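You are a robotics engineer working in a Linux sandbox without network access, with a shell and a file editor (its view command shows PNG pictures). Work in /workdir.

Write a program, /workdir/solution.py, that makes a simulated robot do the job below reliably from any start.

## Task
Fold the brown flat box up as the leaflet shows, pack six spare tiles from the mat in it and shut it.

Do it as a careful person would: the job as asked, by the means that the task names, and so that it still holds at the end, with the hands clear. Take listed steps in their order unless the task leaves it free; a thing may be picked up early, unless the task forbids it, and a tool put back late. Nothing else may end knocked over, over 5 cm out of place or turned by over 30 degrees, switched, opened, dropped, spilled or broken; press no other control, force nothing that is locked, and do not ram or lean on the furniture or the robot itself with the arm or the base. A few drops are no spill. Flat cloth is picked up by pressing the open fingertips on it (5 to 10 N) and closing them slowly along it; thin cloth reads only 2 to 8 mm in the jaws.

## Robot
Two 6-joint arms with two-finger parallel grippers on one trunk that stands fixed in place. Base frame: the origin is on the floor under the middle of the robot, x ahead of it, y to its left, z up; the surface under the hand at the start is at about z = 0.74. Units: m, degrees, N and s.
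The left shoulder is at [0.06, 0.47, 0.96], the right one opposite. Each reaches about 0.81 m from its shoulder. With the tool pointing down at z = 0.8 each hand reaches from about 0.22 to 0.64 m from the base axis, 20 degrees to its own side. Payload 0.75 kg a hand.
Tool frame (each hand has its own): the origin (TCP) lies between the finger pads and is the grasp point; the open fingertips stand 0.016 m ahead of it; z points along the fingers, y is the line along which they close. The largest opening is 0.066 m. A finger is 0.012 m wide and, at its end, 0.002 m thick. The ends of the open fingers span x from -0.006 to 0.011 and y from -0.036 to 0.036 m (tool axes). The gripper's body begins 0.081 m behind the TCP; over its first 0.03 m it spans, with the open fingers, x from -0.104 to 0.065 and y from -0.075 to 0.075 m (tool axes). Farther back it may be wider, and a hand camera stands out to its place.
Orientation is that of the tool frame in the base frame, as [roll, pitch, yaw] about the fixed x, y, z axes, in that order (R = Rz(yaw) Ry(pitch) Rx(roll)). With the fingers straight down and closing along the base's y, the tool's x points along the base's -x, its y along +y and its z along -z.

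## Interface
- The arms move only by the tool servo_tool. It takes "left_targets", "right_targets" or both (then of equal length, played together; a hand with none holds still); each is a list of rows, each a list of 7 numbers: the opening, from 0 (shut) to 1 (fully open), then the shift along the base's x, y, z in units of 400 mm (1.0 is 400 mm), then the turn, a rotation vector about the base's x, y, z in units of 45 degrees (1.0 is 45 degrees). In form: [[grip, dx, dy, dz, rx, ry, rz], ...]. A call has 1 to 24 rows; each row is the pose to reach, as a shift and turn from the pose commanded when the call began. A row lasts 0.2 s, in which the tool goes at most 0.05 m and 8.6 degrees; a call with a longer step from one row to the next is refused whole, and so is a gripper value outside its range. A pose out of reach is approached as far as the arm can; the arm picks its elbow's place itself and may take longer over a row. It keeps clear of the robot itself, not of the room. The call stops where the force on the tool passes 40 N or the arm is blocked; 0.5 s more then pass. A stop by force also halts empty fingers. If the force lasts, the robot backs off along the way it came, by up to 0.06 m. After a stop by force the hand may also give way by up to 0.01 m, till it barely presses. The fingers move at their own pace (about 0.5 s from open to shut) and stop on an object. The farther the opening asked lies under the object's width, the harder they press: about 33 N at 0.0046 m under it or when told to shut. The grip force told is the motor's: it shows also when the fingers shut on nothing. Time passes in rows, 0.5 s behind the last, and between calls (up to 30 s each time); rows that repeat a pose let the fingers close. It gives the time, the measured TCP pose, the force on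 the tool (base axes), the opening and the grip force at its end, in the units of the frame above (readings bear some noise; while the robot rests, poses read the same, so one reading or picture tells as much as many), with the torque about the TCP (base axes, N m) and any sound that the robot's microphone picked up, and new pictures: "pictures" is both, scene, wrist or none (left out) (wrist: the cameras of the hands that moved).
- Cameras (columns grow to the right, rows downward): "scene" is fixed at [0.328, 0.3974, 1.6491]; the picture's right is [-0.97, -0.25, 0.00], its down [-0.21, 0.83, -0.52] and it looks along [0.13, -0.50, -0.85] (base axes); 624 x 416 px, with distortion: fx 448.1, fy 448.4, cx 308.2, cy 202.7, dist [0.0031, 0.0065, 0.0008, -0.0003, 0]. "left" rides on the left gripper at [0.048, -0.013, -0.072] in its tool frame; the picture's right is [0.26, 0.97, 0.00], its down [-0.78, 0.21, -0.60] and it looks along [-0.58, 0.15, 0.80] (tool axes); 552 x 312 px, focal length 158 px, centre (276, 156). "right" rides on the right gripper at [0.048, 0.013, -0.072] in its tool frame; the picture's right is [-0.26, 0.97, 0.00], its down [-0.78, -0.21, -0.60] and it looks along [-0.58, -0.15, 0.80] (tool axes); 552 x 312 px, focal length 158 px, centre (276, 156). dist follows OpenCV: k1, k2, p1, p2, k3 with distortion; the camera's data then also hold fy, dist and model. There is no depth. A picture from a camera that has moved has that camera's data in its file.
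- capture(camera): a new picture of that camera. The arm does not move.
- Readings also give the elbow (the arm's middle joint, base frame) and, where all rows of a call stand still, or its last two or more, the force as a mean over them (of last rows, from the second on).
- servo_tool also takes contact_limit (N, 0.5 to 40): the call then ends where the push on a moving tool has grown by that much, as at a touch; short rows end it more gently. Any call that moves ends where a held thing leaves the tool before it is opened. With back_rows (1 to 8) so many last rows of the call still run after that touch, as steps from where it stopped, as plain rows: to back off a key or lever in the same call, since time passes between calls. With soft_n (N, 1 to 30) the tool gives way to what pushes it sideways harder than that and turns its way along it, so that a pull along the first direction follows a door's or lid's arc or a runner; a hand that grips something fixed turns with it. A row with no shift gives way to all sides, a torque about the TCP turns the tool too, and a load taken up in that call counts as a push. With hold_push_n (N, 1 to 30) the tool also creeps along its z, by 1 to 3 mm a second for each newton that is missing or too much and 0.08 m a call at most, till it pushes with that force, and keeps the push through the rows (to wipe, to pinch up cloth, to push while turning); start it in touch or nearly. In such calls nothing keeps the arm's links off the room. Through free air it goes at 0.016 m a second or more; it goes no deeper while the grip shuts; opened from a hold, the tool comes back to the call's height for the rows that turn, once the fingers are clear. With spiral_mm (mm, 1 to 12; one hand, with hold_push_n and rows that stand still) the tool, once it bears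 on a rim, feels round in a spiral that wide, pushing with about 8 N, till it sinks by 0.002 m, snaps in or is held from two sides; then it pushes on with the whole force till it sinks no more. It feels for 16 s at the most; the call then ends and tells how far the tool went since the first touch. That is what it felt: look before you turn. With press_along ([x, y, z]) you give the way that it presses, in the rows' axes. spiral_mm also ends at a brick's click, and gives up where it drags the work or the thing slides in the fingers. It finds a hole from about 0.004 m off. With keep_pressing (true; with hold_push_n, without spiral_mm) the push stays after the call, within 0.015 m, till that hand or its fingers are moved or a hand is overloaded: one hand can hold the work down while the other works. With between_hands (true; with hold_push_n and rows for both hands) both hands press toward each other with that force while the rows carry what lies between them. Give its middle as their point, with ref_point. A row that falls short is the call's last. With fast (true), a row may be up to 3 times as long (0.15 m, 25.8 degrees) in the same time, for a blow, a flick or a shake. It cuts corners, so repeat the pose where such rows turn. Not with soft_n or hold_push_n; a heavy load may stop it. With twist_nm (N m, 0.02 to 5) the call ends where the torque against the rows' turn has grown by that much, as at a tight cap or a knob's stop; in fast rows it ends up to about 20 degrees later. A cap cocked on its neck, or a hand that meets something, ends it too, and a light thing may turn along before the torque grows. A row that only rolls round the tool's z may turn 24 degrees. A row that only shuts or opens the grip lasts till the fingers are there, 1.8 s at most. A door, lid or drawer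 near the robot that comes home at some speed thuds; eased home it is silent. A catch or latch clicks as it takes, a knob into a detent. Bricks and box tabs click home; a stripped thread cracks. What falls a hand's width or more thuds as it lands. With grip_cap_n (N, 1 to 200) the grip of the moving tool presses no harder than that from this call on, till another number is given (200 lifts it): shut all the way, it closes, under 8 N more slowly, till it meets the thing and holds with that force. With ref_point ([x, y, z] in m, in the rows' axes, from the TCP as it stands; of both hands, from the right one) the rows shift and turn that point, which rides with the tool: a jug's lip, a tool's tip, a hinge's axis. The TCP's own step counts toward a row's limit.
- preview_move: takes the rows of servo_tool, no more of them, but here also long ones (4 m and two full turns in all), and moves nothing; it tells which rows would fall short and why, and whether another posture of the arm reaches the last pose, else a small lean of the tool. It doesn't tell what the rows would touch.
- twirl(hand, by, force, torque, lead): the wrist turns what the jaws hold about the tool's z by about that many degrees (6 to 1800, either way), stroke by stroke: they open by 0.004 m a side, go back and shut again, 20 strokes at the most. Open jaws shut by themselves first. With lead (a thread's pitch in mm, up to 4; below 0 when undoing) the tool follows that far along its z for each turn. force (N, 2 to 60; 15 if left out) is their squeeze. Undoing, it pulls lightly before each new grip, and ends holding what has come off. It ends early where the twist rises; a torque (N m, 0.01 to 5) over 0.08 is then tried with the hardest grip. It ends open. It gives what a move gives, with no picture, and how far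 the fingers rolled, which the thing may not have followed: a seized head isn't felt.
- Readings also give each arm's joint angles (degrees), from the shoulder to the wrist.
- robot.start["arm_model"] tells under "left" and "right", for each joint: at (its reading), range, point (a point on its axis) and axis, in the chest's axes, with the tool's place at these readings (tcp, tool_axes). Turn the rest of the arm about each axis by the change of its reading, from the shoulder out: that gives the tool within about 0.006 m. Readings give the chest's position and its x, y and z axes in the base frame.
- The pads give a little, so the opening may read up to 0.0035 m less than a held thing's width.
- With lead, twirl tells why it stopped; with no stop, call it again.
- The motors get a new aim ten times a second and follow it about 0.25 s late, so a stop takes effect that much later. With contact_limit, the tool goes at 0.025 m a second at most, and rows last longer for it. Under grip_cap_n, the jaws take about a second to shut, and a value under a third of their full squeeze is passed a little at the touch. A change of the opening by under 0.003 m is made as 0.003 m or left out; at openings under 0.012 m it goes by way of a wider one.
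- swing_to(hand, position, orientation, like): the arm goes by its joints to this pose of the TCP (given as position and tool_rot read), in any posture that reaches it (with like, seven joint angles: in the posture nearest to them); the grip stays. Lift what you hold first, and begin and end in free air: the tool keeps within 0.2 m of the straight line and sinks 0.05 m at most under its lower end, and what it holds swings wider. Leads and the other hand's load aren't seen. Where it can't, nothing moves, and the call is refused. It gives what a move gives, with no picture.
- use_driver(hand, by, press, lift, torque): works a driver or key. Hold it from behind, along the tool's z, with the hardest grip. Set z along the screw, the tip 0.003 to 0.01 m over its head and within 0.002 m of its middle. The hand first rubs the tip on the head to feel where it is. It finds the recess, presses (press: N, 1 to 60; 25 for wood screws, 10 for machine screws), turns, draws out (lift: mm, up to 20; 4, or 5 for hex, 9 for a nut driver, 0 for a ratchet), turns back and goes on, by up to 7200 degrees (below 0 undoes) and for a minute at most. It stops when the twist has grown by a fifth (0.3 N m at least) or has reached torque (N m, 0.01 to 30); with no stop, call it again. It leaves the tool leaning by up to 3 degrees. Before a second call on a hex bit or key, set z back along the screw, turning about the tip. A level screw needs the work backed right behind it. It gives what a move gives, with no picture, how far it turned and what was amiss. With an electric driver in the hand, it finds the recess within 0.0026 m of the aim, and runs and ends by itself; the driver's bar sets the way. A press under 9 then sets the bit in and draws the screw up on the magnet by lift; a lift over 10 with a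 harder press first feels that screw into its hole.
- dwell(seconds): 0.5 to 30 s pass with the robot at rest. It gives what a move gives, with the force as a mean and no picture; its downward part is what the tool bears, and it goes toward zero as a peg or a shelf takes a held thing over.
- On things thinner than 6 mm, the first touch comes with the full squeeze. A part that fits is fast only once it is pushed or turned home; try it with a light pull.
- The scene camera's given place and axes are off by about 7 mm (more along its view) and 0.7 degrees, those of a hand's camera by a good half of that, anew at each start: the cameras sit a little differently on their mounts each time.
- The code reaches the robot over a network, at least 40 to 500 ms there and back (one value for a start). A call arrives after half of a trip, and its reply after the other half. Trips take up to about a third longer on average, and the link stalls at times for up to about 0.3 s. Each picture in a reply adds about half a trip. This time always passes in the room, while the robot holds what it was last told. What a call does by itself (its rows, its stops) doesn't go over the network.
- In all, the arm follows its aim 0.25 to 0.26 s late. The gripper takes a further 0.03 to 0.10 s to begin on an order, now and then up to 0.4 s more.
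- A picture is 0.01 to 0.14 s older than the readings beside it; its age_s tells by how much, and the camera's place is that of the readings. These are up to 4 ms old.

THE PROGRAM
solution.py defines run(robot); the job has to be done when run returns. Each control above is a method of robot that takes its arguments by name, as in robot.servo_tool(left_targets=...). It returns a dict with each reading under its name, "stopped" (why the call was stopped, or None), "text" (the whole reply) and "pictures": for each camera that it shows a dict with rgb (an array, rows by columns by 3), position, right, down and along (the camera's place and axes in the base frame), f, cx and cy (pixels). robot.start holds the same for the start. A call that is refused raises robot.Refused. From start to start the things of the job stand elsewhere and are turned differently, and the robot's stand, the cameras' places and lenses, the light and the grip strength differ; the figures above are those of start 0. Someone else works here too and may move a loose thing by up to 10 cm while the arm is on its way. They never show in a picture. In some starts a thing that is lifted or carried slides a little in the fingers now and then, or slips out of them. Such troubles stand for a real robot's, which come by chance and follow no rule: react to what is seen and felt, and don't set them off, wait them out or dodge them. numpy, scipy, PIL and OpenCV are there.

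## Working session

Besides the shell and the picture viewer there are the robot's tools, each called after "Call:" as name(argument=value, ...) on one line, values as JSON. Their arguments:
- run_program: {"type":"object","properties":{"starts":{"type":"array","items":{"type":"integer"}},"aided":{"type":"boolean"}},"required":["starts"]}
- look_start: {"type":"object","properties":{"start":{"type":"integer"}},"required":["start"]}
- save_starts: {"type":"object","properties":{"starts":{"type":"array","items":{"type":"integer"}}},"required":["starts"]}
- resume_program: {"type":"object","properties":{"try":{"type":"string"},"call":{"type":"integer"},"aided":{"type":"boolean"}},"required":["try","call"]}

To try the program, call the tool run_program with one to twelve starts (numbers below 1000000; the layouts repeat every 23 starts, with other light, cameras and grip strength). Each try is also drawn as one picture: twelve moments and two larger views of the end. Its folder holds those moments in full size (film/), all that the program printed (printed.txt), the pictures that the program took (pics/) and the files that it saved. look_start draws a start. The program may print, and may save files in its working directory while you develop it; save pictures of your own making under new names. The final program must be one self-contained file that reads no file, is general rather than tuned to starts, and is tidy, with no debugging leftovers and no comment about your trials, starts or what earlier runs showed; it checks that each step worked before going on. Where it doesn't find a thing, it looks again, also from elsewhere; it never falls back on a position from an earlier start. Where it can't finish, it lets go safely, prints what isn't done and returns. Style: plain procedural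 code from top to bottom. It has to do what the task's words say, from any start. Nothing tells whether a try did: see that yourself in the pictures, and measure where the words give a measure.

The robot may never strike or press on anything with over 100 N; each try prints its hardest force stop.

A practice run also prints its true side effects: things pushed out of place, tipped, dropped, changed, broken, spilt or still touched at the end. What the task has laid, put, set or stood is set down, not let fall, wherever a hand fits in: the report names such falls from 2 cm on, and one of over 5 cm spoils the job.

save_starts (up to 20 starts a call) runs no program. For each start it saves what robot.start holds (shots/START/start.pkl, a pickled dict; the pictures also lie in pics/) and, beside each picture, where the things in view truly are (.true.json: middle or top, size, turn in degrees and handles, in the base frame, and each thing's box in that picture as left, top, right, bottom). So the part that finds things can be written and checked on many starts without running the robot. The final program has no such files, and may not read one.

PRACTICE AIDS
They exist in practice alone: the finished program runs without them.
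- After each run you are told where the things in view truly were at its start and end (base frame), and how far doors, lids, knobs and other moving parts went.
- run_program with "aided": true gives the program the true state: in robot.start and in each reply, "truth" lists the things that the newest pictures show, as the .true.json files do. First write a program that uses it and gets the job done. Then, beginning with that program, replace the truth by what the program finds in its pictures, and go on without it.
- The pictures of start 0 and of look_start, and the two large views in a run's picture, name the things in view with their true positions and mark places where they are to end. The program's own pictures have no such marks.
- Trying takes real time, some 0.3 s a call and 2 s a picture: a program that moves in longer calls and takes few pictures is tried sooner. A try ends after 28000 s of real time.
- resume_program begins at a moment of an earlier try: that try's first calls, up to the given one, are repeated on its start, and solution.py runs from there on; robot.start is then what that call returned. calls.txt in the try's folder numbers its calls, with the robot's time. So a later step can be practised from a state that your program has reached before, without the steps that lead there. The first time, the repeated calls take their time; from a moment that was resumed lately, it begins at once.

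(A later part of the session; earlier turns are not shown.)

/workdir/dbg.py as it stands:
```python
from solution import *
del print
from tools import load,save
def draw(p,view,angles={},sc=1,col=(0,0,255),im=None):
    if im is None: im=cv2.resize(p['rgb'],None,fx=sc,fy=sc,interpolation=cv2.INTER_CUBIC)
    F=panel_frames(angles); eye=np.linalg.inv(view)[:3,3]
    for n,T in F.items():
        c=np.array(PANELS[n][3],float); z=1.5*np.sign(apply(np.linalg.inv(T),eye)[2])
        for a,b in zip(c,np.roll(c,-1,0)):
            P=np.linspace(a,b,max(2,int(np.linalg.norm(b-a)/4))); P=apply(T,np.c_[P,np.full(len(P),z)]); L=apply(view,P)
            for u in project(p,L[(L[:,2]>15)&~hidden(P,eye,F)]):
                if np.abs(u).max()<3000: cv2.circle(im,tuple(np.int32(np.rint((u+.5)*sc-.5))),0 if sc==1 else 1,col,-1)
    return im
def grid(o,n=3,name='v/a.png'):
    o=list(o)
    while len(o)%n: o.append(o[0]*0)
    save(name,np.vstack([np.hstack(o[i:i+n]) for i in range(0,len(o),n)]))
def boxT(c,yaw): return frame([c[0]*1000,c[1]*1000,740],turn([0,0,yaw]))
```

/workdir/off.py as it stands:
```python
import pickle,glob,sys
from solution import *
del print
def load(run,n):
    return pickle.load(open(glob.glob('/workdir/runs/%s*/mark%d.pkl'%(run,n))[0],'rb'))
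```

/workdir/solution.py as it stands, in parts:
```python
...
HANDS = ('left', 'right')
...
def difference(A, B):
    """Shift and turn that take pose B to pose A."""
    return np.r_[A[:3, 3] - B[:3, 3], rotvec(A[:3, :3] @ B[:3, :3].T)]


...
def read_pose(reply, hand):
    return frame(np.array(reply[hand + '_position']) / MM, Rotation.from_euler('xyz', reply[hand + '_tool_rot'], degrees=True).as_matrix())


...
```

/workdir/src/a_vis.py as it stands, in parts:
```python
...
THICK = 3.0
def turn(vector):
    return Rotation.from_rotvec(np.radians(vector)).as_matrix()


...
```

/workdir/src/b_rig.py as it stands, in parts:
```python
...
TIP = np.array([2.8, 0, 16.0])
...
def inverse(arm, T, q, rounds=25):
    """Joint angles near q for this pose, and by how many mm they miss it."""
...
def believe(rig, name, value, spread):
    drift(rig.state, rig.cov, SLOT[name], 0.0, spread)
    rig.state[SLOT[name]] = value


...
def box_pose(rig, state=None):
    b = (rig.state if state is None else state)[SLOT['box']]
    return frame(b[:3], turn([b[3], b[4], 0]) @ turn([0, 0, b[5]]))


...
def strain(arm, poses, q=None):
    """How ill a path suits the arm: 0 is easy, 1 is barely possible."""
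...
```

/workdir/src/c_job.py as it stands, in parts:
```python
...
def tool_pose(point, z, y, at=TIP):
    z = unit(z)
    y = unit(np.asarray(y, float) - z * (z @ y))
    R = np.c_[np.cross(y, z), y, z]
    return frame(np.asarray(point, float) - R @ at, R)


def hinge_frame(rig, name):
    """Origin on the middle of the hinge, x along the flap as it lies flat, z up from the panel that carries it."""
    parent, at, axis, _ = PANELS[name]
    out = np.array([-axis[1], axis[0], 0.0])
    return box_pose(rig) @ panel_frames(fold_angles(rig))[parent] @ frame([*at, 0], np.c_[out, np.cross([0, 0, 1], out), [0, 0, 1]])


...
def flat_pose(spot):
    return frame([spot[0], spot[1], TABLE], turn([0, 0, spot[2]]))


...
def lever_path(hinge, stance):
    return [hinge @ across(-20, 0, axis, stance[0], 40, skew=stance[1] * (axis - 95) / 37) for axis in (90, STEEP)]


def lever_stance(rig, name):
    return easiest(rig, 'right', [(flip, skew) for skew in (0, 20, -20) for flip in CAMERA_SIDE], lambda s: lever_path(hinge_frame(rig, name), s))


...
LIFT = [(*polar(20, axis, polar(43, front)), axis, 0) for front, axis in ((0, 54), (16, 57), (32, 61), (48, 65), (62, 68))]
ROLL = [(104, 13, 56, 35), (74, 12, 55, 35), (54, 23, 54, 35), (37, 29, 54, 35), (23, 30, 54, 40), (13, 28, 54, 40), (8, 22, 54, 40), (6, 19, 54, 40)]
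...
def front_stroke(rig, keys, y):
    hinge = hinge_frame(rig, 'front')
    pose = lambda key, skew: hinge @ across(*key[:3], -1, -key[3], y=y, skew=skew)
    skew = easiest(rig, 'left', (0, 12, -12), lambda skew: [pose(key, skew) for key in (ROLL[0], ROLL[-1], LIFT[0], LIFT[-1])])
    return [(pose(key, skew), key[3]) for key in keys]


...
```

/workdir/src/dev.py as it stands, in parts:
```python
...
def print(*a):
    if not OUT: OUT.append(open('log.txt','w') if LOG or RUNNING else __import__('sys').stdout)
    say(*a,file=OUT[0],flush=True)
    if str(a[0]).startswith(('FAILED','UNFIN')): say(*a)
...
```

```bash
cd /workdir && cat forces.py; python3 forces.py 083_start42 543 556; python3 forces.py 083_start42 762 772; python3 - <<'E'
import pickle,numpy as np
np.set_printoptions(precision=3,suppress=True,linewidth=170)
s,L,_,_=pickle.load(open('/workdir/runs/083_start42/log.pkl','rb'))
for e in L:
    if e['n'] in (549,550,551,552):
        print(e['n'],{k:np.array(v) for k,v in e['k'].items()}); print(e['r']['text'][:400])
E
```

```text
import sys,pickle,glob,numpy as np
np.set_printoptions(precision=0,suppress=True,linewidth=200)
d=glob.glob('runs/%s*'%sys.argv[1])[0]
start,LOG,_,_=pickle.load(open(d+'/log.pkl','rb'))
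a,b=int(sys.argv[2]),int(sys.argv[3])
for e in LOG:
    if a<=e['n']<=b and e['name']!='capture':
        r=e['r']; k=e['k']
        hs=[h for h in ('left','right') if h+'_targets' in k]
        s='%d %s rows%d '%(e['n'],''.join(h[0] for h in hs),len(k.get(hs[0]+'_targets',[])) if hs else 0)
        for h in ('left','right'):
            c=e['arms'][h]['command'][:3,3]; p=np.array(r[h+'_position'])*1000
            s+=' | %s F%s pos%s cmd-pos%s gap%.1f'%(h[0],np.array(r[h+'_force']),p,c-p,r[h+'_finger_gap']*1000)
        print(s, (r['stopped'] or '')[:30])
544 r rows5  | l F[ 3. -5.  6.] pos[ 420. -118.  789.] cmd-pos[-4. -3.  4.] gap32.1 | r F[ 0. -1. -2.] pos[ 387. -218.  834.] cmd-pos[7. 5. 8.] gap0.0 
545 r rows17  | l F[ 3. -2.  5.] pos[ 420. -118.  789.] cmd-pos[-4. -3.  4.] gap32.1 | r F[ 3.  3. -2.] pos[ 322. -193.  831.] cmd-pos[1. 4. 0.] gap65.9 
547 r rows2  | l F[0. 1. 6.] pos[ 420. -117.  789.] cmd-pos[-3. -4.  4.] gap31.5 | r F[-0.  0.  2.] pos[ 313. -192.  812.] cmd-pos[ -2.   0. -13.] gap48.3 
548 r rows4  | l F[ 1. -1.  4.] pos[ 419. -117.  789.] cmd-pos[-3. -4.  4.] gap28.8 | r F[-1. -0.  7.] pos[ 312. -193.  795.] cmd-pos[  0.  -2. -16.] gap48.3 
549 r rows2  | l F[ 1. -0.  3.] pos[ 418. -116.  787.] cmd-pos[-2. -5.  6.] gap22.7 | r F[-0. -1.  4.] pos[ 312. -194.  782.] cmd-pos[ -2.   1. -14.] gap43.0 
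550 r rows2  | l F[ 2. -3.  5.] pos[ 418. -116.  787.] cmd-pos[-2. -5.  6.] gap18.1 | r F[-0. -0.  0.] pos[ 310. -195.  770.] cmd-pos[  1.   4. -13.] gap37.0 stopped in row 2 (left hand): 
551 lr rows6  | l F[-3.  4. -0.] pos[ 418. -119.  792.] cmd-pos[-2. -2.  1.] gap20.2 | r F[ 2. -1.  3.] pos[ 315. -187.  765.] cmd-pos[-4. -3. -8.] gap37.8 
552 r rows2  | l F[-1.  6.  1.] pos[ 418. -119.  792.] cmd-pos[-2. -2.  1.] gap20.2 | r F[-6. -8. 25.] pos[ 316. -186.  761.] cmd-pos[ -5.  -5. -16.] gap35.5 
553 r rows9  | l F[-1.  7.  1.] pos[ 418. -119.  792.] cmd-pos[-1. -2.  1.] gap20.6 | r F[ -6. -17.  28.] pos[ 316. -183.  761.] cmd-pos[-10.   5. -16.] gap27.7 
555 l rows3  | l F[0. 2. 0.] pos[ 417. -120.  793.] cmd-pos[-1. -1.  0.] gap50.4 | r F[ -2. -13.  24.] pos[ 316. -181.  761.] cmd-pos[-10.   2. -16.] gap27.3 
556 l rows5  | l F[ 4. -5. -2.] pos[395. -81. 831.] cmd-pos[ 2.  1. 15.] gap50.4 | r F[ -2. -12.  24.] pos[ 316. -180.  761.] cmd-pos[-10.   2. -16.] gap27.3 
762 r rows2  | l F[ 1. -1.  4.] pos[ 414. -105.  792.] cmd-pos[-2.  1. -7.] gap32.1 | r F[0. 1. 1.] pos[ 308. -187.  812.] cmd-pos[-3. -3. -6.] gap48.3 
763 r rows4  | l F[-0.  2.  3.] pos[ 414. -104.  791.] cmd-pos[-2. -0. -7.] gap24.1 | r F[-0.  1.  4.] pos[ 307. -190.  794.] cmd-pos[-2. -4. -8.] gap48.3 
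764 r rows2  | l F[0. 0. 2.] pos[ 414. -104.  791.] cmd-pos[-2. -0. -7.] gap19.5 | r F[ 0. -0.  5.] pos[ 307. -189.  783.] cmd-pos[-3. -2. -8.] gap43.0 
765 r rows2  | l F[ 2. -3.  4.] pos[ 414. -105.  791.] cmd-pos[-2.  0. -7.] gap18.7 | r F[ 1. -0.  2.] pos[ 306. -190.  782.] cmd-pos[ -3.   1. -17.] gap40.3 stopped in row 1 (left hand): 
766 lr rows7  | l F[-0.  2.  1.] pos[ 414. -104.  790.] cmd-pos[-2. -0. -6.] gap20.2 | r F[-0. -4.  1.] pos[ 305. -190.  768.] cmd-pos[-1.  1. -3.] gap37.8 
767 r rows2  | l F[ 3. -3. -0.] pos[ 413. -104.  790.] cmd-pos[-1. -0. -5.] gap19.9 | r F[0. 0. 2.] pos[ 304. -188.  761.] cmd-pos[-0. -2. -8.] gap35.3 stopped in row 2 (right hand):
768 lr rows6  | l F[-2.  3. -0.] pos[ 412. -104.  789.] cmd-pos[-0. -1. -4.] gap19.9 | r F[-4. -4. 11.] pos[ 306. -188.  760.] cmd-pos[-2. -2. -8.] gap35.3 
769 r rows9  | l F[-2.  2. -0.] pos[ 412. -104.  789.] cmd-pos[-0. -0. -5.] gap20.2 | r F[ -4. -10.  13.] pos[ 303. -182.  761.] cmd-pos[-4.  4. -8.] gap17.6 
771 l rows3  | l F[-1.  3. -1.] pos[ 412. -104.  789.] cmd-pos[-1. -0. -5.] gap50.2 | r F[-2. -8. 12.] pos[ 303. -181.  761.] cmd-pos[-4.  3. -8.] gap17.2 
772 l rows5  | l F[ 4. -5. -2.] pos[391. -63. 822.] cmd-pos[ 1. -0. 15.] gap50.2 | r F[-2. -7. 11.] pos[ 303. -180.  760.] cmd-pos[-4.  2. -8.] gap17.0 
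549 {'right_targets': array([[ 0.689, -0.004,  0.004, -0.014, -0.001, -0.001,  0.004],
       [ 0.652, -0.005,  0.006, -0.027, -0.003, -0.001,  0.004]]), 'grip_cap_n': array(200)}
t: 858.4
left_position: [0.4183, -0.1162, 0.7871]
left_tool_rot: [-140.8, -1.2, -151.0]
left_force: [0.9, -0.2, 3.1]
left_ft_torque: [0.13, -0.04, 0.0]
left_finger_gap: 0.0227
left_grasp_force: 9.6
left_joint angles: [57.7, 58.7, 0.0, 55.5, 6.9, 26.8, 82.0]
left_elbow: [0.2138, 0.2269, 1.0649]
right_position: [0.3123, -0.194, 0.7824]
right_tool_rot: [-176.3, -6.7, 18.3]
right_force: [-0.3, -1.2, 3
550 {'right_targets': array([[ 0.606,  0.   ,  0.003, -0.014, -0.001, -0.001, -0.001],
       [ 0.561,  0.001,  0.006, -0.027, -0.001, -0.003, -0.003]]), 'grip_cap_n': array(200)}
t: 860.3
left_position: [0.4178, -0.1163, 0.7868]
left_tool_rot: [-140.8, -1.0, -151.1]
left_force: [1.7, -2.6, 5.3]
left_ft_torque: [0.3, 0.24, -0.13]
left_finger_gap: 0.0181
left_grasp_force: 17.1
left_joint angles: [57.8, 58.7, 0.0, 55.5, 6.6, 26.8, 82.1]
left_elbow: [0.213, 0.227, 1.0651]
right_position: [0.3099, -0.1946, 0.7702]
right_tool_rot: [-176.7, -6.0, 18.2]
right_force: [-0.3, -0.1, 0
551 {'right_targets': array([[ 0.561,  0.   ,  0.002, -0.005,  0.008, -0.004,  0.   ],
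       [ 0.561,  0.001,  0.004, -0.011,  0.016, -0.008,  0.001],
       [ 0.561,  0.001,  0.005, -0.016,  0.024, -0.012,  0.001],
       [ 0.561,  0.002,  0.007, -0.022,  0.033, -0.016,  0.002],
       [ 0.561,  0.002,  0.009, -0.027,  0.041, -0.02 ,  0.002],
       [ 0.561,  0.003,  0.011, -0.032,  0.049, -0.024,  0.003]]), 'left_targets': array([[ 0.303, -0.001, -0.002,  0.003, -0.005,  0.001, -0.002],
       [ 0.303, -0.001, -0.004,  0.005, -0.009,  0.003, -0.005],
       [ 0.303, -0.002, -0.006,  0.008, -0.014,  0.004, -0.007],
       [ 0.303, -0.003, -0.008,  0.01 , -0.018,  0.006, -0.009],
       [ 0.303, -0.003, -0.01 ,  0.013, -0.023,  0.007, -0.012],
       [ 0.303, -0.004, -0.012,  0.015, -0.028,  0.009, -0.014]]), 'grip_cap_n': array(200)}
t: 862.6
left_position: [0.4182, -0.1188, 0.7916]
left_tool_rot: [-140.5, -1.9, -151.6]
left_force: [-2.8, 4.4, -0.2]
left_ft_torque: [-0.02, -0.01, -0.02]
left_finger_gap: 0.0202
left_grasp_force: 0.3
left_joint angles: [57.5, 58.7, 0.0, 54.7, 8.9, 27.5, 80.1]
left_elbow: [0.214, 0.2281, 1.0649]
right_position: [0.3147, -0.1869, 0.7649]
right_tool_rot: [-174.4, -8.5, 17.9]
right_force: [1.5, -0.6
552 {'right_targets': array([[ 0.545, -0.   , -0.002, -0.015, -0.002, -0.   , -0.002],
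       [ 0.53 ,  0.   , -0.002, -0.03 , -0.003, -0.001, -0.004]]), 'grip_cap_n': array(200)}
t: 863.7
left_position: [0.4181, -0.119, 0.7917]
left_tool_rot: [-140.5, -1.8, -151.6]
left_force: [-1.3, 5.6, 0.9]
left_ft_torque: [0.03, -0.04, -0.05]
left_finger_gap: 0.0202
left_grasp_force: 1.0
left_joint angles: [57.5, 58.7, 0.0, 54.7, 8.8, 27.5, 80.1]
left_elbow: [0.214, 0.2281, 1.0649]
right_position: [0.3158, -0.1863, 0.7613]
right_tool_rot: [-174.1, -8.9, 17.2]
right_force: [-5.8, -8.0, 
```

```bash
cd /workdir && python3 - <<'E'
import pickle,numpy as np,glob
from solution import *
del print
s,L,_,_=pickle.load(open('/workdir/runs/083_start42/log.pkl','rb'))
prev=None
for e in L:
    if e['n'] in (548,549,550,551,552,560,565,570,580,600,640,690,705,712,730,760,764,765,766,767,768):
        print(e['n'],*[(h[0],e['arms'][h]['trail'][18:],difference(e['arms'][h]['command'],read_pose(e['r'],h))) for h in HANDS if 'left_position' in e['r']],(e['r'].get('stopped') or '')[:20])
E
```

```text
548 ('l', array([ 0.1, -0.8, -7.2, -0.1,  1. , -0. ]), array([-2.7, -4. ,  4.4, -0.8,  0.5, -0.9])) ('r', array([ -0.3,   0.4, -13.8,   1.3,   0.9,  -0.1]), array([  0. ,  -2.3, -16. ,   1.5,  -0.5,   0.2])) 
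549 ('l', array([ 0.1, -0.8, -7.2, -0.1,  1. , -0. ]), array([-2. , -4.7,  5.9, -1.1,  0.2, -0.7])) ('r', array([ -0.3,   0.4, -13.8,   1.3,   0.9,  -0.1]), array([ -1.8,   1.1, -14.2,   1.6,  -0.4,   0.1])) 
550 ('l', array([ 0.1, -0.8, -7.2, -0.1,  1. , -0. ]), array([-1.5, -4.6,  6.2, -1.2,  0.4, -0.6])) ('r', array([ -0.3,   0.4, -13.8,   1.3,   0.9,  -0.1]), array([  1.1,   4.3, -12.9,   2.2,  -1.1,   0.1])) stopped in row 2 (le
551 ('l', array([ 0.1, -0.8, -7.2, -0.1,  1. , -0. ]), array([-1.9, -2.1,  1.4, -0.6, -0.2, -0.1])) ('r', array([ -0.3,   0.4, -13.8,   1.3,   0.9,  -0.1]), array([-3.7, -3.4, -7.6, -0.7,  0.6,  0.1])) 
552 ('l', array([ 0.1, -0.8, -7.2, -0.1,  1. , -0. ]), array([-1.8, -1.9,  1.3, -0.6, -0.2, -0.1])) ('r', array([ -0.3,   0.4, -13.8,   1.3,   0.9,  -0.1]), array([ -4.7,  -4.9, -16. ,  -1.3,   0.8,   0.6])) 
560 ('l', array([ 0.7, -1.2, -8.9, -0.1,  1. ,  0. ]), array([-1.8,  6.7, -7.9,  0.6, -2. , -0. ])) ('r', array([ -0.3,   0.4, -13.8,   1.3,   0.9,  -0.1]), array([-1.1, -2.3, -1.4, -0. ,  0. ,  0. ])) 
565 ('l', array([ 0.8, -1.3, -9.4, -0.1,  0.9, -0. ]), array([-2.2,  5.6, -8.3,  0.7, -1.8,  0.1])) ('r', array([ -0.4,   0.2, -13.8,   1.3,   0.9,  -0.1]), array([-3.4, -4.8,  2.1,  0.8, -2.4, -0.2])) 
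570 ('l', array([ 0.8, -1.3, -9.4, -0.1,  0.9, -0. ]), array([-2.2,  5.5, -8.9,  0.8, -1.7,  0.1])) ('r', array([ -0.5,   0.1, -14. ,   1.3,   0.9,  -0.1]), array([-4.2, -4.8,  6.5,  1.3, -2.6, -0.4])) 
580 ('l', array([ 0.8, -1.3, -9.4, -0.1,  0.9, -0. ]), array([-2.4,  5. , -9.9,  0.9, -1.5,  0.1])) ('r', array([ -0.1,   0.1, -13.4,   1.2,   0.8,  -0.1]), array([ 3.8,  1.7,  3.2,  1.9, -0.9, -0.2])) 
600 ('l', array([ 0.3, -0.9, -8.3, -0.1,  0.7,  0. ]), array([ -0.8,  -0.2, -11.5,   0.4,   0.1,   0.1])) ('r', array([  0. ,   0.1, -13.2,   1.2,   0.7,  -0.1]), array([ -2.8,  -7. , -19.4,  -0.5,   0.8,   0.3])) 
640 
690 ('l', array([ 0.7, -1.4, -9.4, -0.2,  0.6,  0. ]), array([-1.5,  2.2, -5.2,  0.6, -0. , -0.4])) ('r', array([  0.3,   0.1, -12. ,   1.1,   0.6,  -0.1]), array([-1.8,  0.5,  8.2,  0.9, -1.1,  0.5])) 
705 ('l', array([  0.5,   3.1, -14.7,  -1.1,  -0.6,  -0.1]), array([ -0.4,   5.2, -16.6,   1.4,  -0.4,   0.2])) ('r', array([ 0.,  0., -0.,  0.,  0., -0.]), array([-3.8, -3.2,  1.4,  1.3, -1.7, -0.6])) 
712 
730 ('l', array([  0.5,   3.1, -14.7,  -1.1,  -0.6,  -0.1]), array([ -1.1,   5.2, -14.9,   1.2,  -0.5,   0.2])) ('r', array([-0.7, -2.8, -5.6, -0.5, -0.7,  0. ]), array([-0.2,  0.3, -1.4,  1.1,  0.1,  0.5])) 
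760 ('l', array([ -0.7,   2.9, -18.7,  -1.3,   0.2,  -0.1]), array([-2.1,  0.8, -7.1,  0.7,  0.1, -0.4])) ('r', array([-1.3, -2.5, -5.5, -0.6, -0.7,  0.1]), array([-2.1, -1. , -2.4, -0.5,  0.3, -0.1])) 
764 ('l', array([ -0.7,   2.9, -18.7,  -1.3,   0.2,  -0.1]), array([-1.8, -0. , -6.7,  0.3,  0.1, -0.4])) ('r', array([-1.2, -2.5, -5.4, -0.6, -0.7,  0.1]), array([-3.2, -2.2, -7.9, -0.8,  0.9, -0.2])) 
765 ('l', array([ -0.7,   2.9, -18.7,  -1.3,   0.2,  -0.1]), array([-1.9,  0.2, -6.6,  0.4,  0.3, -0.3])) ('r', array([-1.2, -2.5, -5.4, -0.6, -0.7,  0.1]), array([ -2.6,   0.6, -17.2,  -0.7,   0.6,  -0.2])) stopped in row 1 (le
766 ('l', array([ -0.7,   2.9, -18.7,  -1.3,   0.2,  -0.1]), array([-1.8, -0.1, -5.8,  0.4,  0.1, -0.2])) ('r', array([-1.2, -2.5, -5.4, -0.6, -0.7,  0.1]), array([-0.8,  1.2, -3.2, -0. ,  0.3,  0.3])) 
767 ('l', array([ -0.7,   2.9, -18.7,  -1.3,   0.2,  -0.1]), array([-1.4, -0.1, -5. ,  0.6,  0.1, -0.3])) ('r', array([-1.2, -2.5, -5.4, -0.6, -0.7,  0.1]), array([-0.2, -1.5, -8.4, -0.5,  0.3, -0. ])) stopped in row 2 (ri
768 ('l', array([ -0.7,   2.9, -18.7,  -1.3,   0.2,  -0.1]), array([-0.3, -0.7, -4.3,  0.3, -0.2,  0. ])) ('r', array([-1.2, -2.5, -5.4, -0.6, -0.7,  0.1]), array([-1.7, -1.6, -7.8, -0.5,  0.6,  0.2])) 
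```

```bash
cd /workdir && python3 - <<'E'
import pickle,numpy as np,glob
np.set_printoptions(precision=1,suppress=True,linewidth=200)
for d in sorted(glob.glob('runs/07[4-9]*')+glob.glob('runs/08*')):
    try: s,L,_,_=pickle.load(open(d+'/log.pkl','rb'))
    except Exception as e: continue
    st=[(i,e) for i,e in enumerate(L) if e['r'].get('stopped')]
    print(d,len(L),'left-tool stops',[(e['n'],'L' if 'left hand' in e['r']['stopped'] else 'R') for i,e in st if 'left the tool' in e['r']['stopped']])
    for k,(i,e) in enumerate(st):
        if 'left the tool' in e['r']['stopped']: continue
        j=min(len(L)-1,(st[k+1][0] if k+1<len(st) else 10**9),i+70)
        if j-i>35: print('   ',e['n'],'before',*[L[i]['arms'][h]['trail'][18:23] for h in ('left','right')],'after',*[L[j]['arms'][h]['trail'][18:23] for h in ('left','right')])
E
```

```text
runs/074_start31 108 left-tool stops []
    54 before [-0.  -0.9 -9.2 -0.9  0.7] [-0.6 -0.3 -7.9  0.8  0.8] after [-0. -0. -0. -0.  0.] [-4.7 -2.9 -4.1  1.1 -0. ]
runs/075_start31 94 left-tool stops []
runs/076_start24 299 left-tool stops [(583, 'L')]
runs/077_start24 226 left-tool stops [(520, 'L'), (628, 'L')]
    574 before [-0.5  0.4 -7.7 -0.6  0.6] [-3.1 -2.5 -9.3 -1.1  0.3] after [ -2.5   2.9 -18.8  -1.6   0. ] [-3.8 -3.2 -8.7 -0.9 -0.1]
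runs/078_start24 611 left-tool stops [(862, 'R')]
    962 before [ 0. -0. -0. -0.  0.] [-2.2 -1.9 -4.1 -0.7  0.3] after [-0.3 -0.1 -6.5 -0.5  0.9] [-2.7 -2.2 -5.7 -0.9  0.1]
runs/079_start28 519 left-tool stops []
    75 before [-0.2  0.5 -4.  -0.3  0.8] [ -0.3   0.3 -12.4   1.2   0.7] after [-0.  0. -0. -0.  0.] [-3.5 -2.4 -7.4  0.6  0.9]
    157 before [-0.  0. -0. -0.  0.] [-3.5 -2.4 -7.4  0.6  0.9] after [-0.  0. -0. -0.  0.] [-3.2 -4.3 -9.9 -1.   0.5]
    213 before [-0.  0. -0. -0.  0.] [-3.2 -4.3 -9.9 -1.   0.5] after [ -0.9   0.7 -10.2  -0.7   0.4] [ -3.9  -4.1 -10.1  -1.    0.4]
    429 before [-0.9  0.2 -6.3 -0.6  0.8] [ -3.7  -4.  -10.2  -1.1   0.4] after [ -1.7   4.4 -15.6  -1.7   0. ] [-3.8 -0.6 -7.1 -1.  -0.3]
    467 before [ -1.7   4.4 -15.6  -1.7   0. ] [-3.8 -0.6 -7.1 -1.  -0.3] after [ -3.1   5.2 -23.   -2.   -0. ] [-3.8 -1.  -7.7 -1.  -0.2]
runs/079_start31 1229 left-tool stops [(81, 'R'), (1167, 'L')]
    1191 before [-0.8 -0.6 -8.1 -0.6  1. ] [-4.3 -1.9 -7.3 -1.2 -0.1] after [ 0.4 -3.8  0.4  0.3  1.3] [-1.9 -1.5 -4.8 -0.8  0.2]
runs/079_start42 778 left-tool stops []
    642 before [ 0.1 -0.6 -6.7 -0.1  1. ] [ -0.3   0.4 -13.7   1.3   0.9] after [ -2.2   4.1 -21.   -1.7   0.1] [-1.4 -3.5 -5.2 -0.6 -0.7]
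runs/080_start42 251 left-tool stops [(682, 'L')]
runs/081_start42 25 left-tool stops [(641, 'R')]
runs/082_start42 16 left-tool stops []
runs/083_start42 270 left-tool stops [(550, 'L'), (765, 'L'), (767, 'R')]
    698 before [ 0.7 -1.4 -9.4 -0.2  0.6] [  0.2   0.2 -11.6   1.1   0.6] after [ -0.7   2.9 -18.7  -1.3   0.2] [-1.2 -2.5 -5.4 -0.6 -0.7]
```

```bash
cd /workdir && python3 - <<'E'
import pickle,numpy as np,glob
np.set_printoptions(precision=1,suppress=True,linewidth=200)
s,L,_,_=pickle.load(open('runs/083_start42/log.pkl','rb'))
for e in L:
    T=[t for t in e['r'].get('truth',[]) if t['name']=='brown flat box']
    if T and (e['n']<557 or 725<e['n']<773): print(e['n'],e['name'],np.array(T[0]['centre'])*1000,T[0]['yaw'],'est',e.get('after',e['state'])[[0,1,5]],e.get('fit'))
E
python3 fits.py 083_start42 546 761
```

```text
510 servo_tool [ 400. -216.  742.] -153.0 est [ 393.2 -205.5 -151.1] None
511 capture [ 400. -216.  742.] -153.0 est [ 395.7 -213.5 -152.2] (37, 0.7430217895269511)
512 servo_tool [ 400. -216.  742.] -153.0 est [ 395.7 -213.5 -152.2] None
513 servo_tool [ 400. -216.  742.] -153.0 est [ 395.7 -213.5 -152.2] None
514 servo_tool [ 400. -216.  742.] -153.0 est [ 395.7 -213.5 -152.2] None
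515 servo_tool [ 400. -216.  742.] -153.0 est [ 395.7 -213.5 -152.2] None
516 servo_tool [ 400. -216.  741.] -153.0 est [ 395.7 -213.5 -152.2] None
517 servo_tool [ 400. -216.  741.] -153.0 est [ 395.7 -213.5 -152.2] None
518 servo_tool [ 400. -216.  741.] -153.0 est [ 395.7 -213.5 -152.2] None
519 servo_tool [ 400. -216.  741.] -153.0 est [ 395.7 -213.5 -152.2] None
520 capture [ 400. -216.  741.] -153.0 est [ 402.1 -215.4 -153. ] (42, 0.7827951045436217)
521 servo_tool [ 400. -216.  741.] -153.0 est [ 402.1 -215.4 -153. ] None
522 servo_tool [ 400. -216.  741.] -153.0 est [ 402.1 -215.4 -153. ] None
523 servo_tool [ 400. -216.  741.] -153.0 est [ 402.1 -215.4 -153. ] None
524 capture [ 400. -216.  741.] -153.0 est [ 402.1 -215.4 -153. ] None
525 servo_tool [ 400. -216.  741.] -153.0 est [ 402.1 -215.4 -153. ] None
526 capture [ 400. -216.  741.] -153.0 est [ 402.1 -215.4 -153. ] None
527 servo_tool [ 400. -216.  741.] -153.0 est [ 402.1 -215.4 -153. ] None
528 capture [ 400. -216.  741.] -153.0 est [ 402.1 -215.4 -153. ] None
529 servo_tool [ 400. -216.  741.] -153.0 est [ 402.1 -215.4 -153. ] None
530 servo_tool [ 400. -216.  741.] -153.0 est [ 402.1 -215.4 -153. ] None
531 servo_tool [ 400. -216.  741.] -153.0 est [ 402.1 -215.4 -153. ] None
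532 capture [ 400. -216.  741.] -153.0 est [ 402.1 -215.4 -153. ] None
533 servo_tool [ 400. -216.  741.] -153.0 est [ 402.1 -215.4 -153. ] None
534 capture [ 400. -216.  741.] -153.0 est [ 402.1 -215.4 -153. ] None
535 servo_tool [ 400. -216.  741.] -153.0 est [ 402.1 -215.4 -153. ] None
536 servo_tool [ 400. -216.  741.] -153.0 est [ 402.1 -215.4 -153. ] None
537 servo_tool [ 400. -216.  741.] -153.0 est [ 402.1 -215.4 -153. ] None
538 capture [ 400. -216.  741.] -153.0 est [ 402.1 -215.4 -153. ] None
539 servo_tool [ 400. -216.  741.] -153.0 est [ 402.1 -215.4 -153. ] None
540 capture [ 400. -216.  741.] -153.0 est [ 402.1 -215.4 -153. ] None
541 servo_tool [ 400. -216.  741.] -153.0 est [ 402.1 -215.4 -153. ] None
542 capture [ 400. -216.  741.] -153.0 est [ 402.1 -215.4 -153. ] None
543 capture [ 400. -216.  741.] -153.0 est [ 402.1 -215.4 -153. ] None
544 servo_tool [ 400. -216.  741.] -153.0 est [ 402.1 -215.4 -153. ] None
545 servo_tool [ 400. -216.  741.] -153.0 est [ 402.1 -215.4 -153. ] None
546 capture [ 400. -216.  741.] -153.0 est [ 394.8 -214.6 -151.4] (29, 0.6860549910060499)
547 servo_tool [ 400. -216.  741.] -153.0 est [ 394.8 -214.6 -151.4] None
548 servo_tool [ 400. -216.  741.] -153.0 est [ 394.8 -214.6 -151.4] None
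549 servo_tool [ 400. -216.  742.] -153.0 est [ 394.8 -214.6 -151.4] None
550 servo_tool [ 397. -216.  743.] -155.0 est [ 394.8 -214.6 -151.4] None
551 servo_tool [ 390. -216.  743.] -161.0 est [ 394.8 -214.6 -151.4] None
552 servo_tool [ 390. -216.  741.] -161.0 est [ 394.8 -214.6 -151.4] None
553 servo_tool [ 391. -215.  741.] -161.0 est [ 394.8 -214.6 -151.4] None
554 capture [ 391. -215.  741.] -161.0 est [ 394.8 -214.6 -151.4] None
555 servo_tool [ 391. -213.  741.] -160.0 est [ 394.8 -214.6 -151.4] None
556 servo_tool [ 391. -212.  741.] -160.0 est [ 394.8 -214.6 -151.4] None
726 servo_tool [ 394. -207.  742.] -151.0 est [ 396.1 -204.2 -150.8] None
727 servo_tool [ 394. -207.  742.] -151.0 est [ 396.1 -204.2 -150.8] None
728 capture [ 394. -207.  742.] -151.0 est [ 392.2 -205.7 -149.6] (25, 0.6078913378992566)
729 servo_tool [ 394. -207.  742.] -151.0 est [ 392.2 -205.7 -149.6] None
730 servo_tool [ 394. -207.  742.] -151.0 est [ 392.2 -205.7 -149.6] None
731 servo_tool [ 394. -207.  742.] -151.0 est [ 392.2 -205.7 -149.6] None
732 servo_tool [ 394. -207.  741.] -151.0 est [ 392.2 -205.7 -149.6] None
733 servo_tool [ 394. -207.  741.] -151.0 est [ 392.2 -205.7 -149.6] None
734 servo_tool [ 394. -207.  741.] -151.0 est [ 392.2 -205.7 -149.6] None
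735 capture [ 394. -207.  741.] -151.0 est [ 396.8 -205.3 -151.6] (48, 0.6021819910775301)
736 servo_tool [ 394. -207.  741.] -151.0 est [ 396.8 -205.3 -151.6] None
737 servo_tool [ 394. -207.  741.] -151.0 est [ 396.8 -205.3 -151.6] None
738 servo_tool [ 394. -207.  741.] -151.0 est [ 396.8 -205.3 -151.6] None
739 servo_tool [ 395. -207.  741.] -151.0 est [ 396.8 -205.3 -151.6] None
740 capture [ 395. -207.  741.] -151.0 est [ 396.8 -205.3 -151.6] None
741 servo_tool [ 395. -207.  741.] -151.0 est [ 396.8 -205.3 -151.6] None
742 capture [ 395. -207.  741.] -151.0 est [ 396.8 -205.3 -151.6] None
743 servo_tool [ 395. -207.  741.] -151.0 est [ 396.8 -205.3 -151.6] None
744 capture [ 395. -207.  741.] -151.0 est [ 396.8 -205.3 -151.6] None
745 servo_tool [ 395. -207.  741.] -151.0 est [ 396.8 -205.3 -151.6] None
746 capture [ 395. -207.  741.] -151.0 est [ 396.8 -205.3 -151.6] None
747 servo_tool [ 395. -207.  741.] -151.0 est [ 396.8 -205.3 -151.6] None
748 capture [ 395. -207.  741.] -151.0 est [ 396.8 -205.3 -151.6] None
749 servo_tool [ 395. -207.  741.] -151.0 est [ 396.8 -205.3 -151.6] None
750 servo_tool [ 395. -207.  741.] -151.0 est [ 396.8 -205.3 -151.6] None
751 servo_tool [ 395. -207.  741.] -151.0 est [ 396.8 -205.3 -151.6] None
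752 capture [ 395. -207.  741.] -151.0 est [ 396.8 -205.3 -151.6] None
753 servo_tool [ 395. -207.  741.] -151.0 est [ 396.8 -205.3 -151.6] None
754 capture [ 395. -207.  741.] -151.0 est [ 396.8 -205.3 -151.6] None
755 servo_tool [ 395. -207.  741.] -151.0 est [ 396.8 -205.3 -151.6] None
756 capture [ 395. -207.  741.] -151.0 est [ 396.8 -205.3 -151.6] None
757 capture [ 395. -207.  741.] -151.0 est [ 396.8 -205.3 -151.6] None
758 servo_tool [ 395. -207.  741.] -151.0 est [ 396.8 -205.3 -151.6] None
759 servo_tool [ 395. -207.  741.] -151.0 est [ 396.8 -205.3 -151.6] None
760 servo_tool [ 395. -207.  741.] -151.0 est [ 396.8 -205.3 -151.6] None
761 capture [ 395. -207.  741.] -151.0 est [ 390.7 -207.9 -149.5] (27, 0.7251141491832317)
762 servo_tool [ 395. -207.  741.] -151.0 est [ 390.7 -207.9 -149.5] None
763 servo_tool [ 396. -210.  742.] -152.0 est [ 390.7 -207.9 -149.5] None
764 servo_tool [ 395. -209.  742.] -152.0 est [ 390.7 -207.9 -149.5] None
765 servo_tool [ 394. -209.  742.] -152.0 est [ 390.7 -207.9 -149.5] None
766 servo_tool [ 392. -207.  742.] -154.0 est [ 390.7 -207.9 -149.5] None
767 servo_tool [ 393. -207.  741.] -153.0 est [ 390.7 -207.9 -149.5] None
768 servo_tool [ 393. -205.  741.] -153.0 est [ 390.7 -207.9 -149.5] None
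769 servo_tool [ 394. -204.  741.] -153.0 est [ 390.7 -207.9 -149.5] None
770 capture [ 394. -204.  741.] -153.0 est [ 390.7 -207.9 -149.5] None
771 servo_tool [ 394. -203.  742.] -152.0 est [ 390.7 -207.9 -149.5] None
772 servo_tool [ 394. -200.  741.] -151.0 est [ 390.7 -207.9 -149.5] None
```

View /workdir/v/a.png

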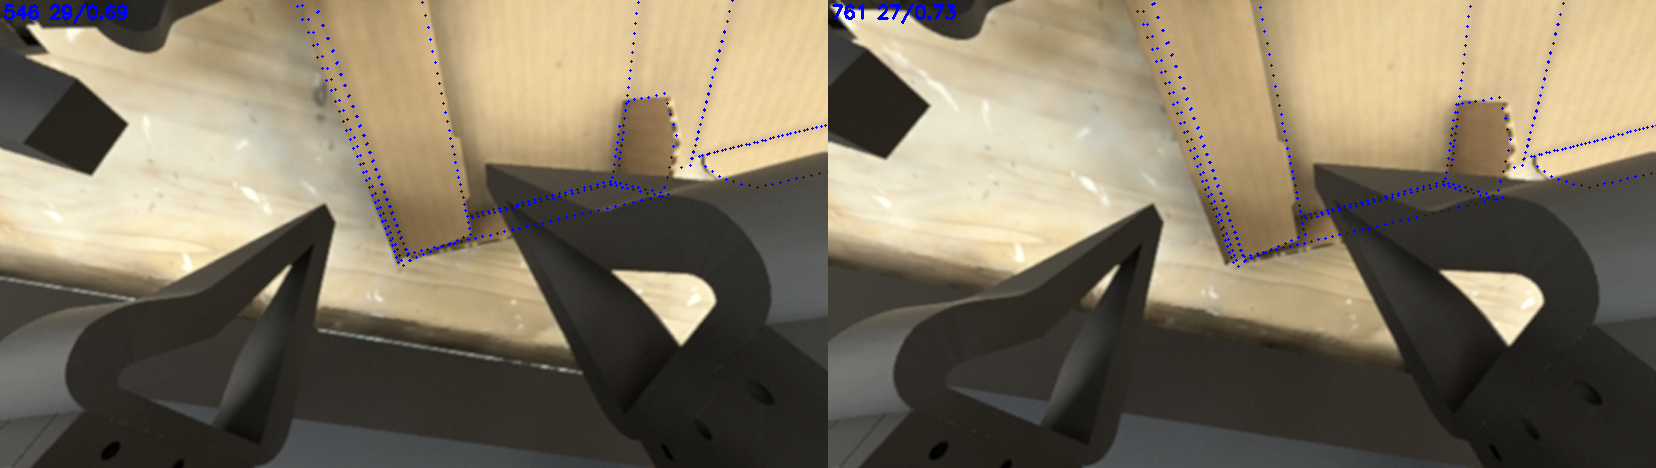

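```bash
cd /workdir && cat > t14.py <<'E'
from off import *
rig=load('083_start42',554)
arm=rig.arms['right']
for spot in ((388,-205,210),(378,-200,204),(380,-213,205),(398,-200,215)):
  for pitch in (8,0,-6):
    pose = lambda y, z, gap, lean=0: (flat_pose(spot) @ tool_pose([55, y, z], turn([lean, pitch, 0]) @ [0, 0, -1], [0, 1, 0], TIP - [0, gap / 2, 0]), gap)
    print(spot,pitch,[inverse(arm,pose(-78,4,0,lean)[0],arm.q)[0][3:].round() for lean in (-10,-8,0,12)], inverse(arm,pose(-105,56,64)[0],arm.q)[0][3:].round())
E
python3 t14.py
```

```text
(388, -205, 210) 8 [array([  18.,   23., -175.]), array([  12.,   24., -172.]), array([  -7.,   28., -151.]), array([ -24.,   38., -131.])] [  -5.   36. -153.]
(388, -205, 210) 0 [array([  17.,   35., -175.]), array([  13.,   36., -173.]), array([  -0.,   39., -158.]), array([ -15.,   47., -142.])] [  -0.   47. -159.]
(388, -205, 210) -6 [array([  16.,   44., -175.]), array([  13.,   44., -173.]), array([   3.,   47., -161.]), array([ -10.,   54., -148.])] [   2.   55. -162.]
(378, -200, 204) 8 [array([  14.,   22., -166.]), array([   8.,   23., -160.]), array([  -9.,   30., -141.]), array([ -22.,   42., -125.])] [  -7.   38. -144.]
(378, -200, 204) 0 [array([  16.,   34., -169.]), array([  13.,   35., -164.]), array([  -0.,   40., -150.]), array([ -13.,   50., -136.])] [  -0.   48. -151.]
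(378, -200, 204) -6 [array([  17.,   43., -169.]), array([  14.,   43., -166.]), array([   4.,   48., -155.]), array([  -8.,   57., -142.])] [   3.   55. -155.]
(380, -213, 205) 8 [array([  16.,   22., -171.]), array([  10.,   22., -164.]), array([  -8.,   28., -143.]), array([ -23.,   40., -126.])] [  -7.   36. -146.]
(380, -213, 205) 0 [array([  17.,   33., -172.]), array([  13.,   34., -168.]), array([  -0.,   38., -153.]), array([ -14.,   48., -137.])] [  -0.   46. -153.]
(380, -213, 205) -6 [array([  17.,   42., -172.]), array([  14.,   43., -169.]), array([   4.,   46., -157.]), array([  -9.,   55., -144.])] [   3.   54. -157.]
(398, -200, 215) 8 [array([  20.,   25., -175.]), array([  14.,   25., -175.]), array([  -5.,   28., -159.]), array([ -24.,   36., -136.])] [  -4.   36. -161.]
(398, -200, 215) 0 [array([  17.,   37., -175.]), array([  13.,   37., -175.]), array([  -0.,   39., -164.]), array([ -16.,   46., -147.])] [  -0.   47. -165.]
(398, -200, 215) -6 [array([  15.,   46., -175.]), array([  13.,   46., -175.]), array([   2.,   48., -167.]), array([ -11.,   53., -152.])] [   2.   55. -167.]
```

```bash
cd /workdir && cat > t14.py <<'E'
from off import *
rig=load('083_start42',554)
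R,L=rig.arms['right'],rig.arms['left']
for spot in ((388,-205,210),(388,-205,206),(388,-205,203),(388,-205,199),(396,-212,203),(380,-200,203)):
    believe(rig,'box',[spot[0],spot[1],740,0,0,spot[2]],0.1)
    along = turn([-31, 0, 0]) @ [0, 0, -1]
    hold=[round(strain(R,[box_pose(rig)@tool_pose([20,-10, THICK], along, c)]),2) for c in ([1, 0, 0], [-1, 0, 0], [0, 1, 0], [0, -1, 0])]
    st=lever_stance(rig,'front')
    pose = lambda y, z, gap, lean=0: (flat_pose(spot) @ tool_pose([55, y, z], turn([lean, 8, 0]) @ [0, 0, -1], [0, 1, 0], TIP - [0, gap / 2, 0]), gap)
    print(spot,hold,st,round(strain(R,lever_path(hinge_frame(rig,'front'),st)),2),round(strain(L,[T for T,_ in front_stroke(rig,ROLL,-50)]),2),round(strain(L,[T for T,_ in front_stroke(rig,LIFT,0)]),2),inverse(R,pose(-78,4,0,-8)[0],R.q)[0][3:].round())
E
python3 t14.py
```

```text
(388, -205, 210) [np.float64(0.17), np.float64(0.17), np.float64(0.18), np.float64(0.17)] (-1, 0) 0.33 0.48 0.59 [  12.   24. -172.]
(388, -205, 206) [np.float64(0.17), np.float64(0.17), np.float64(0.18), np.float64(0.17)] (-1, -20) 0.33 0.54 0.59 [  10.   24. -166.]
(388, -205, 203) [np.float64(0.16), np.float64(0.17), np.float64(0.19), np.float64(0.17)] (-1, -20) 0.33 0.55 0.59 [   8.   24. -161.]
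(388, -205, 199) [np.float64(0.16), np.float64(0.16), np.float64(0.2), np.float64(0.16)] (-1, -20) 0.33 0.58 0.57 [   6.   24. -154.]
(396, -212, 203) [np.float64(0.17), np.float64(0.17), np.float64(0.19), np.float64(0.17)] (-1, -20) 0.32 0.72 0.63 [   9.   24. -163.]
(380, -200, 203) [np.float64(0.16), np.float64(0.16), np.float64(0.19), np.float64(0.16)] (-1, -20) 0.33 0.46 0.57 [   8.   24. -159.]
```

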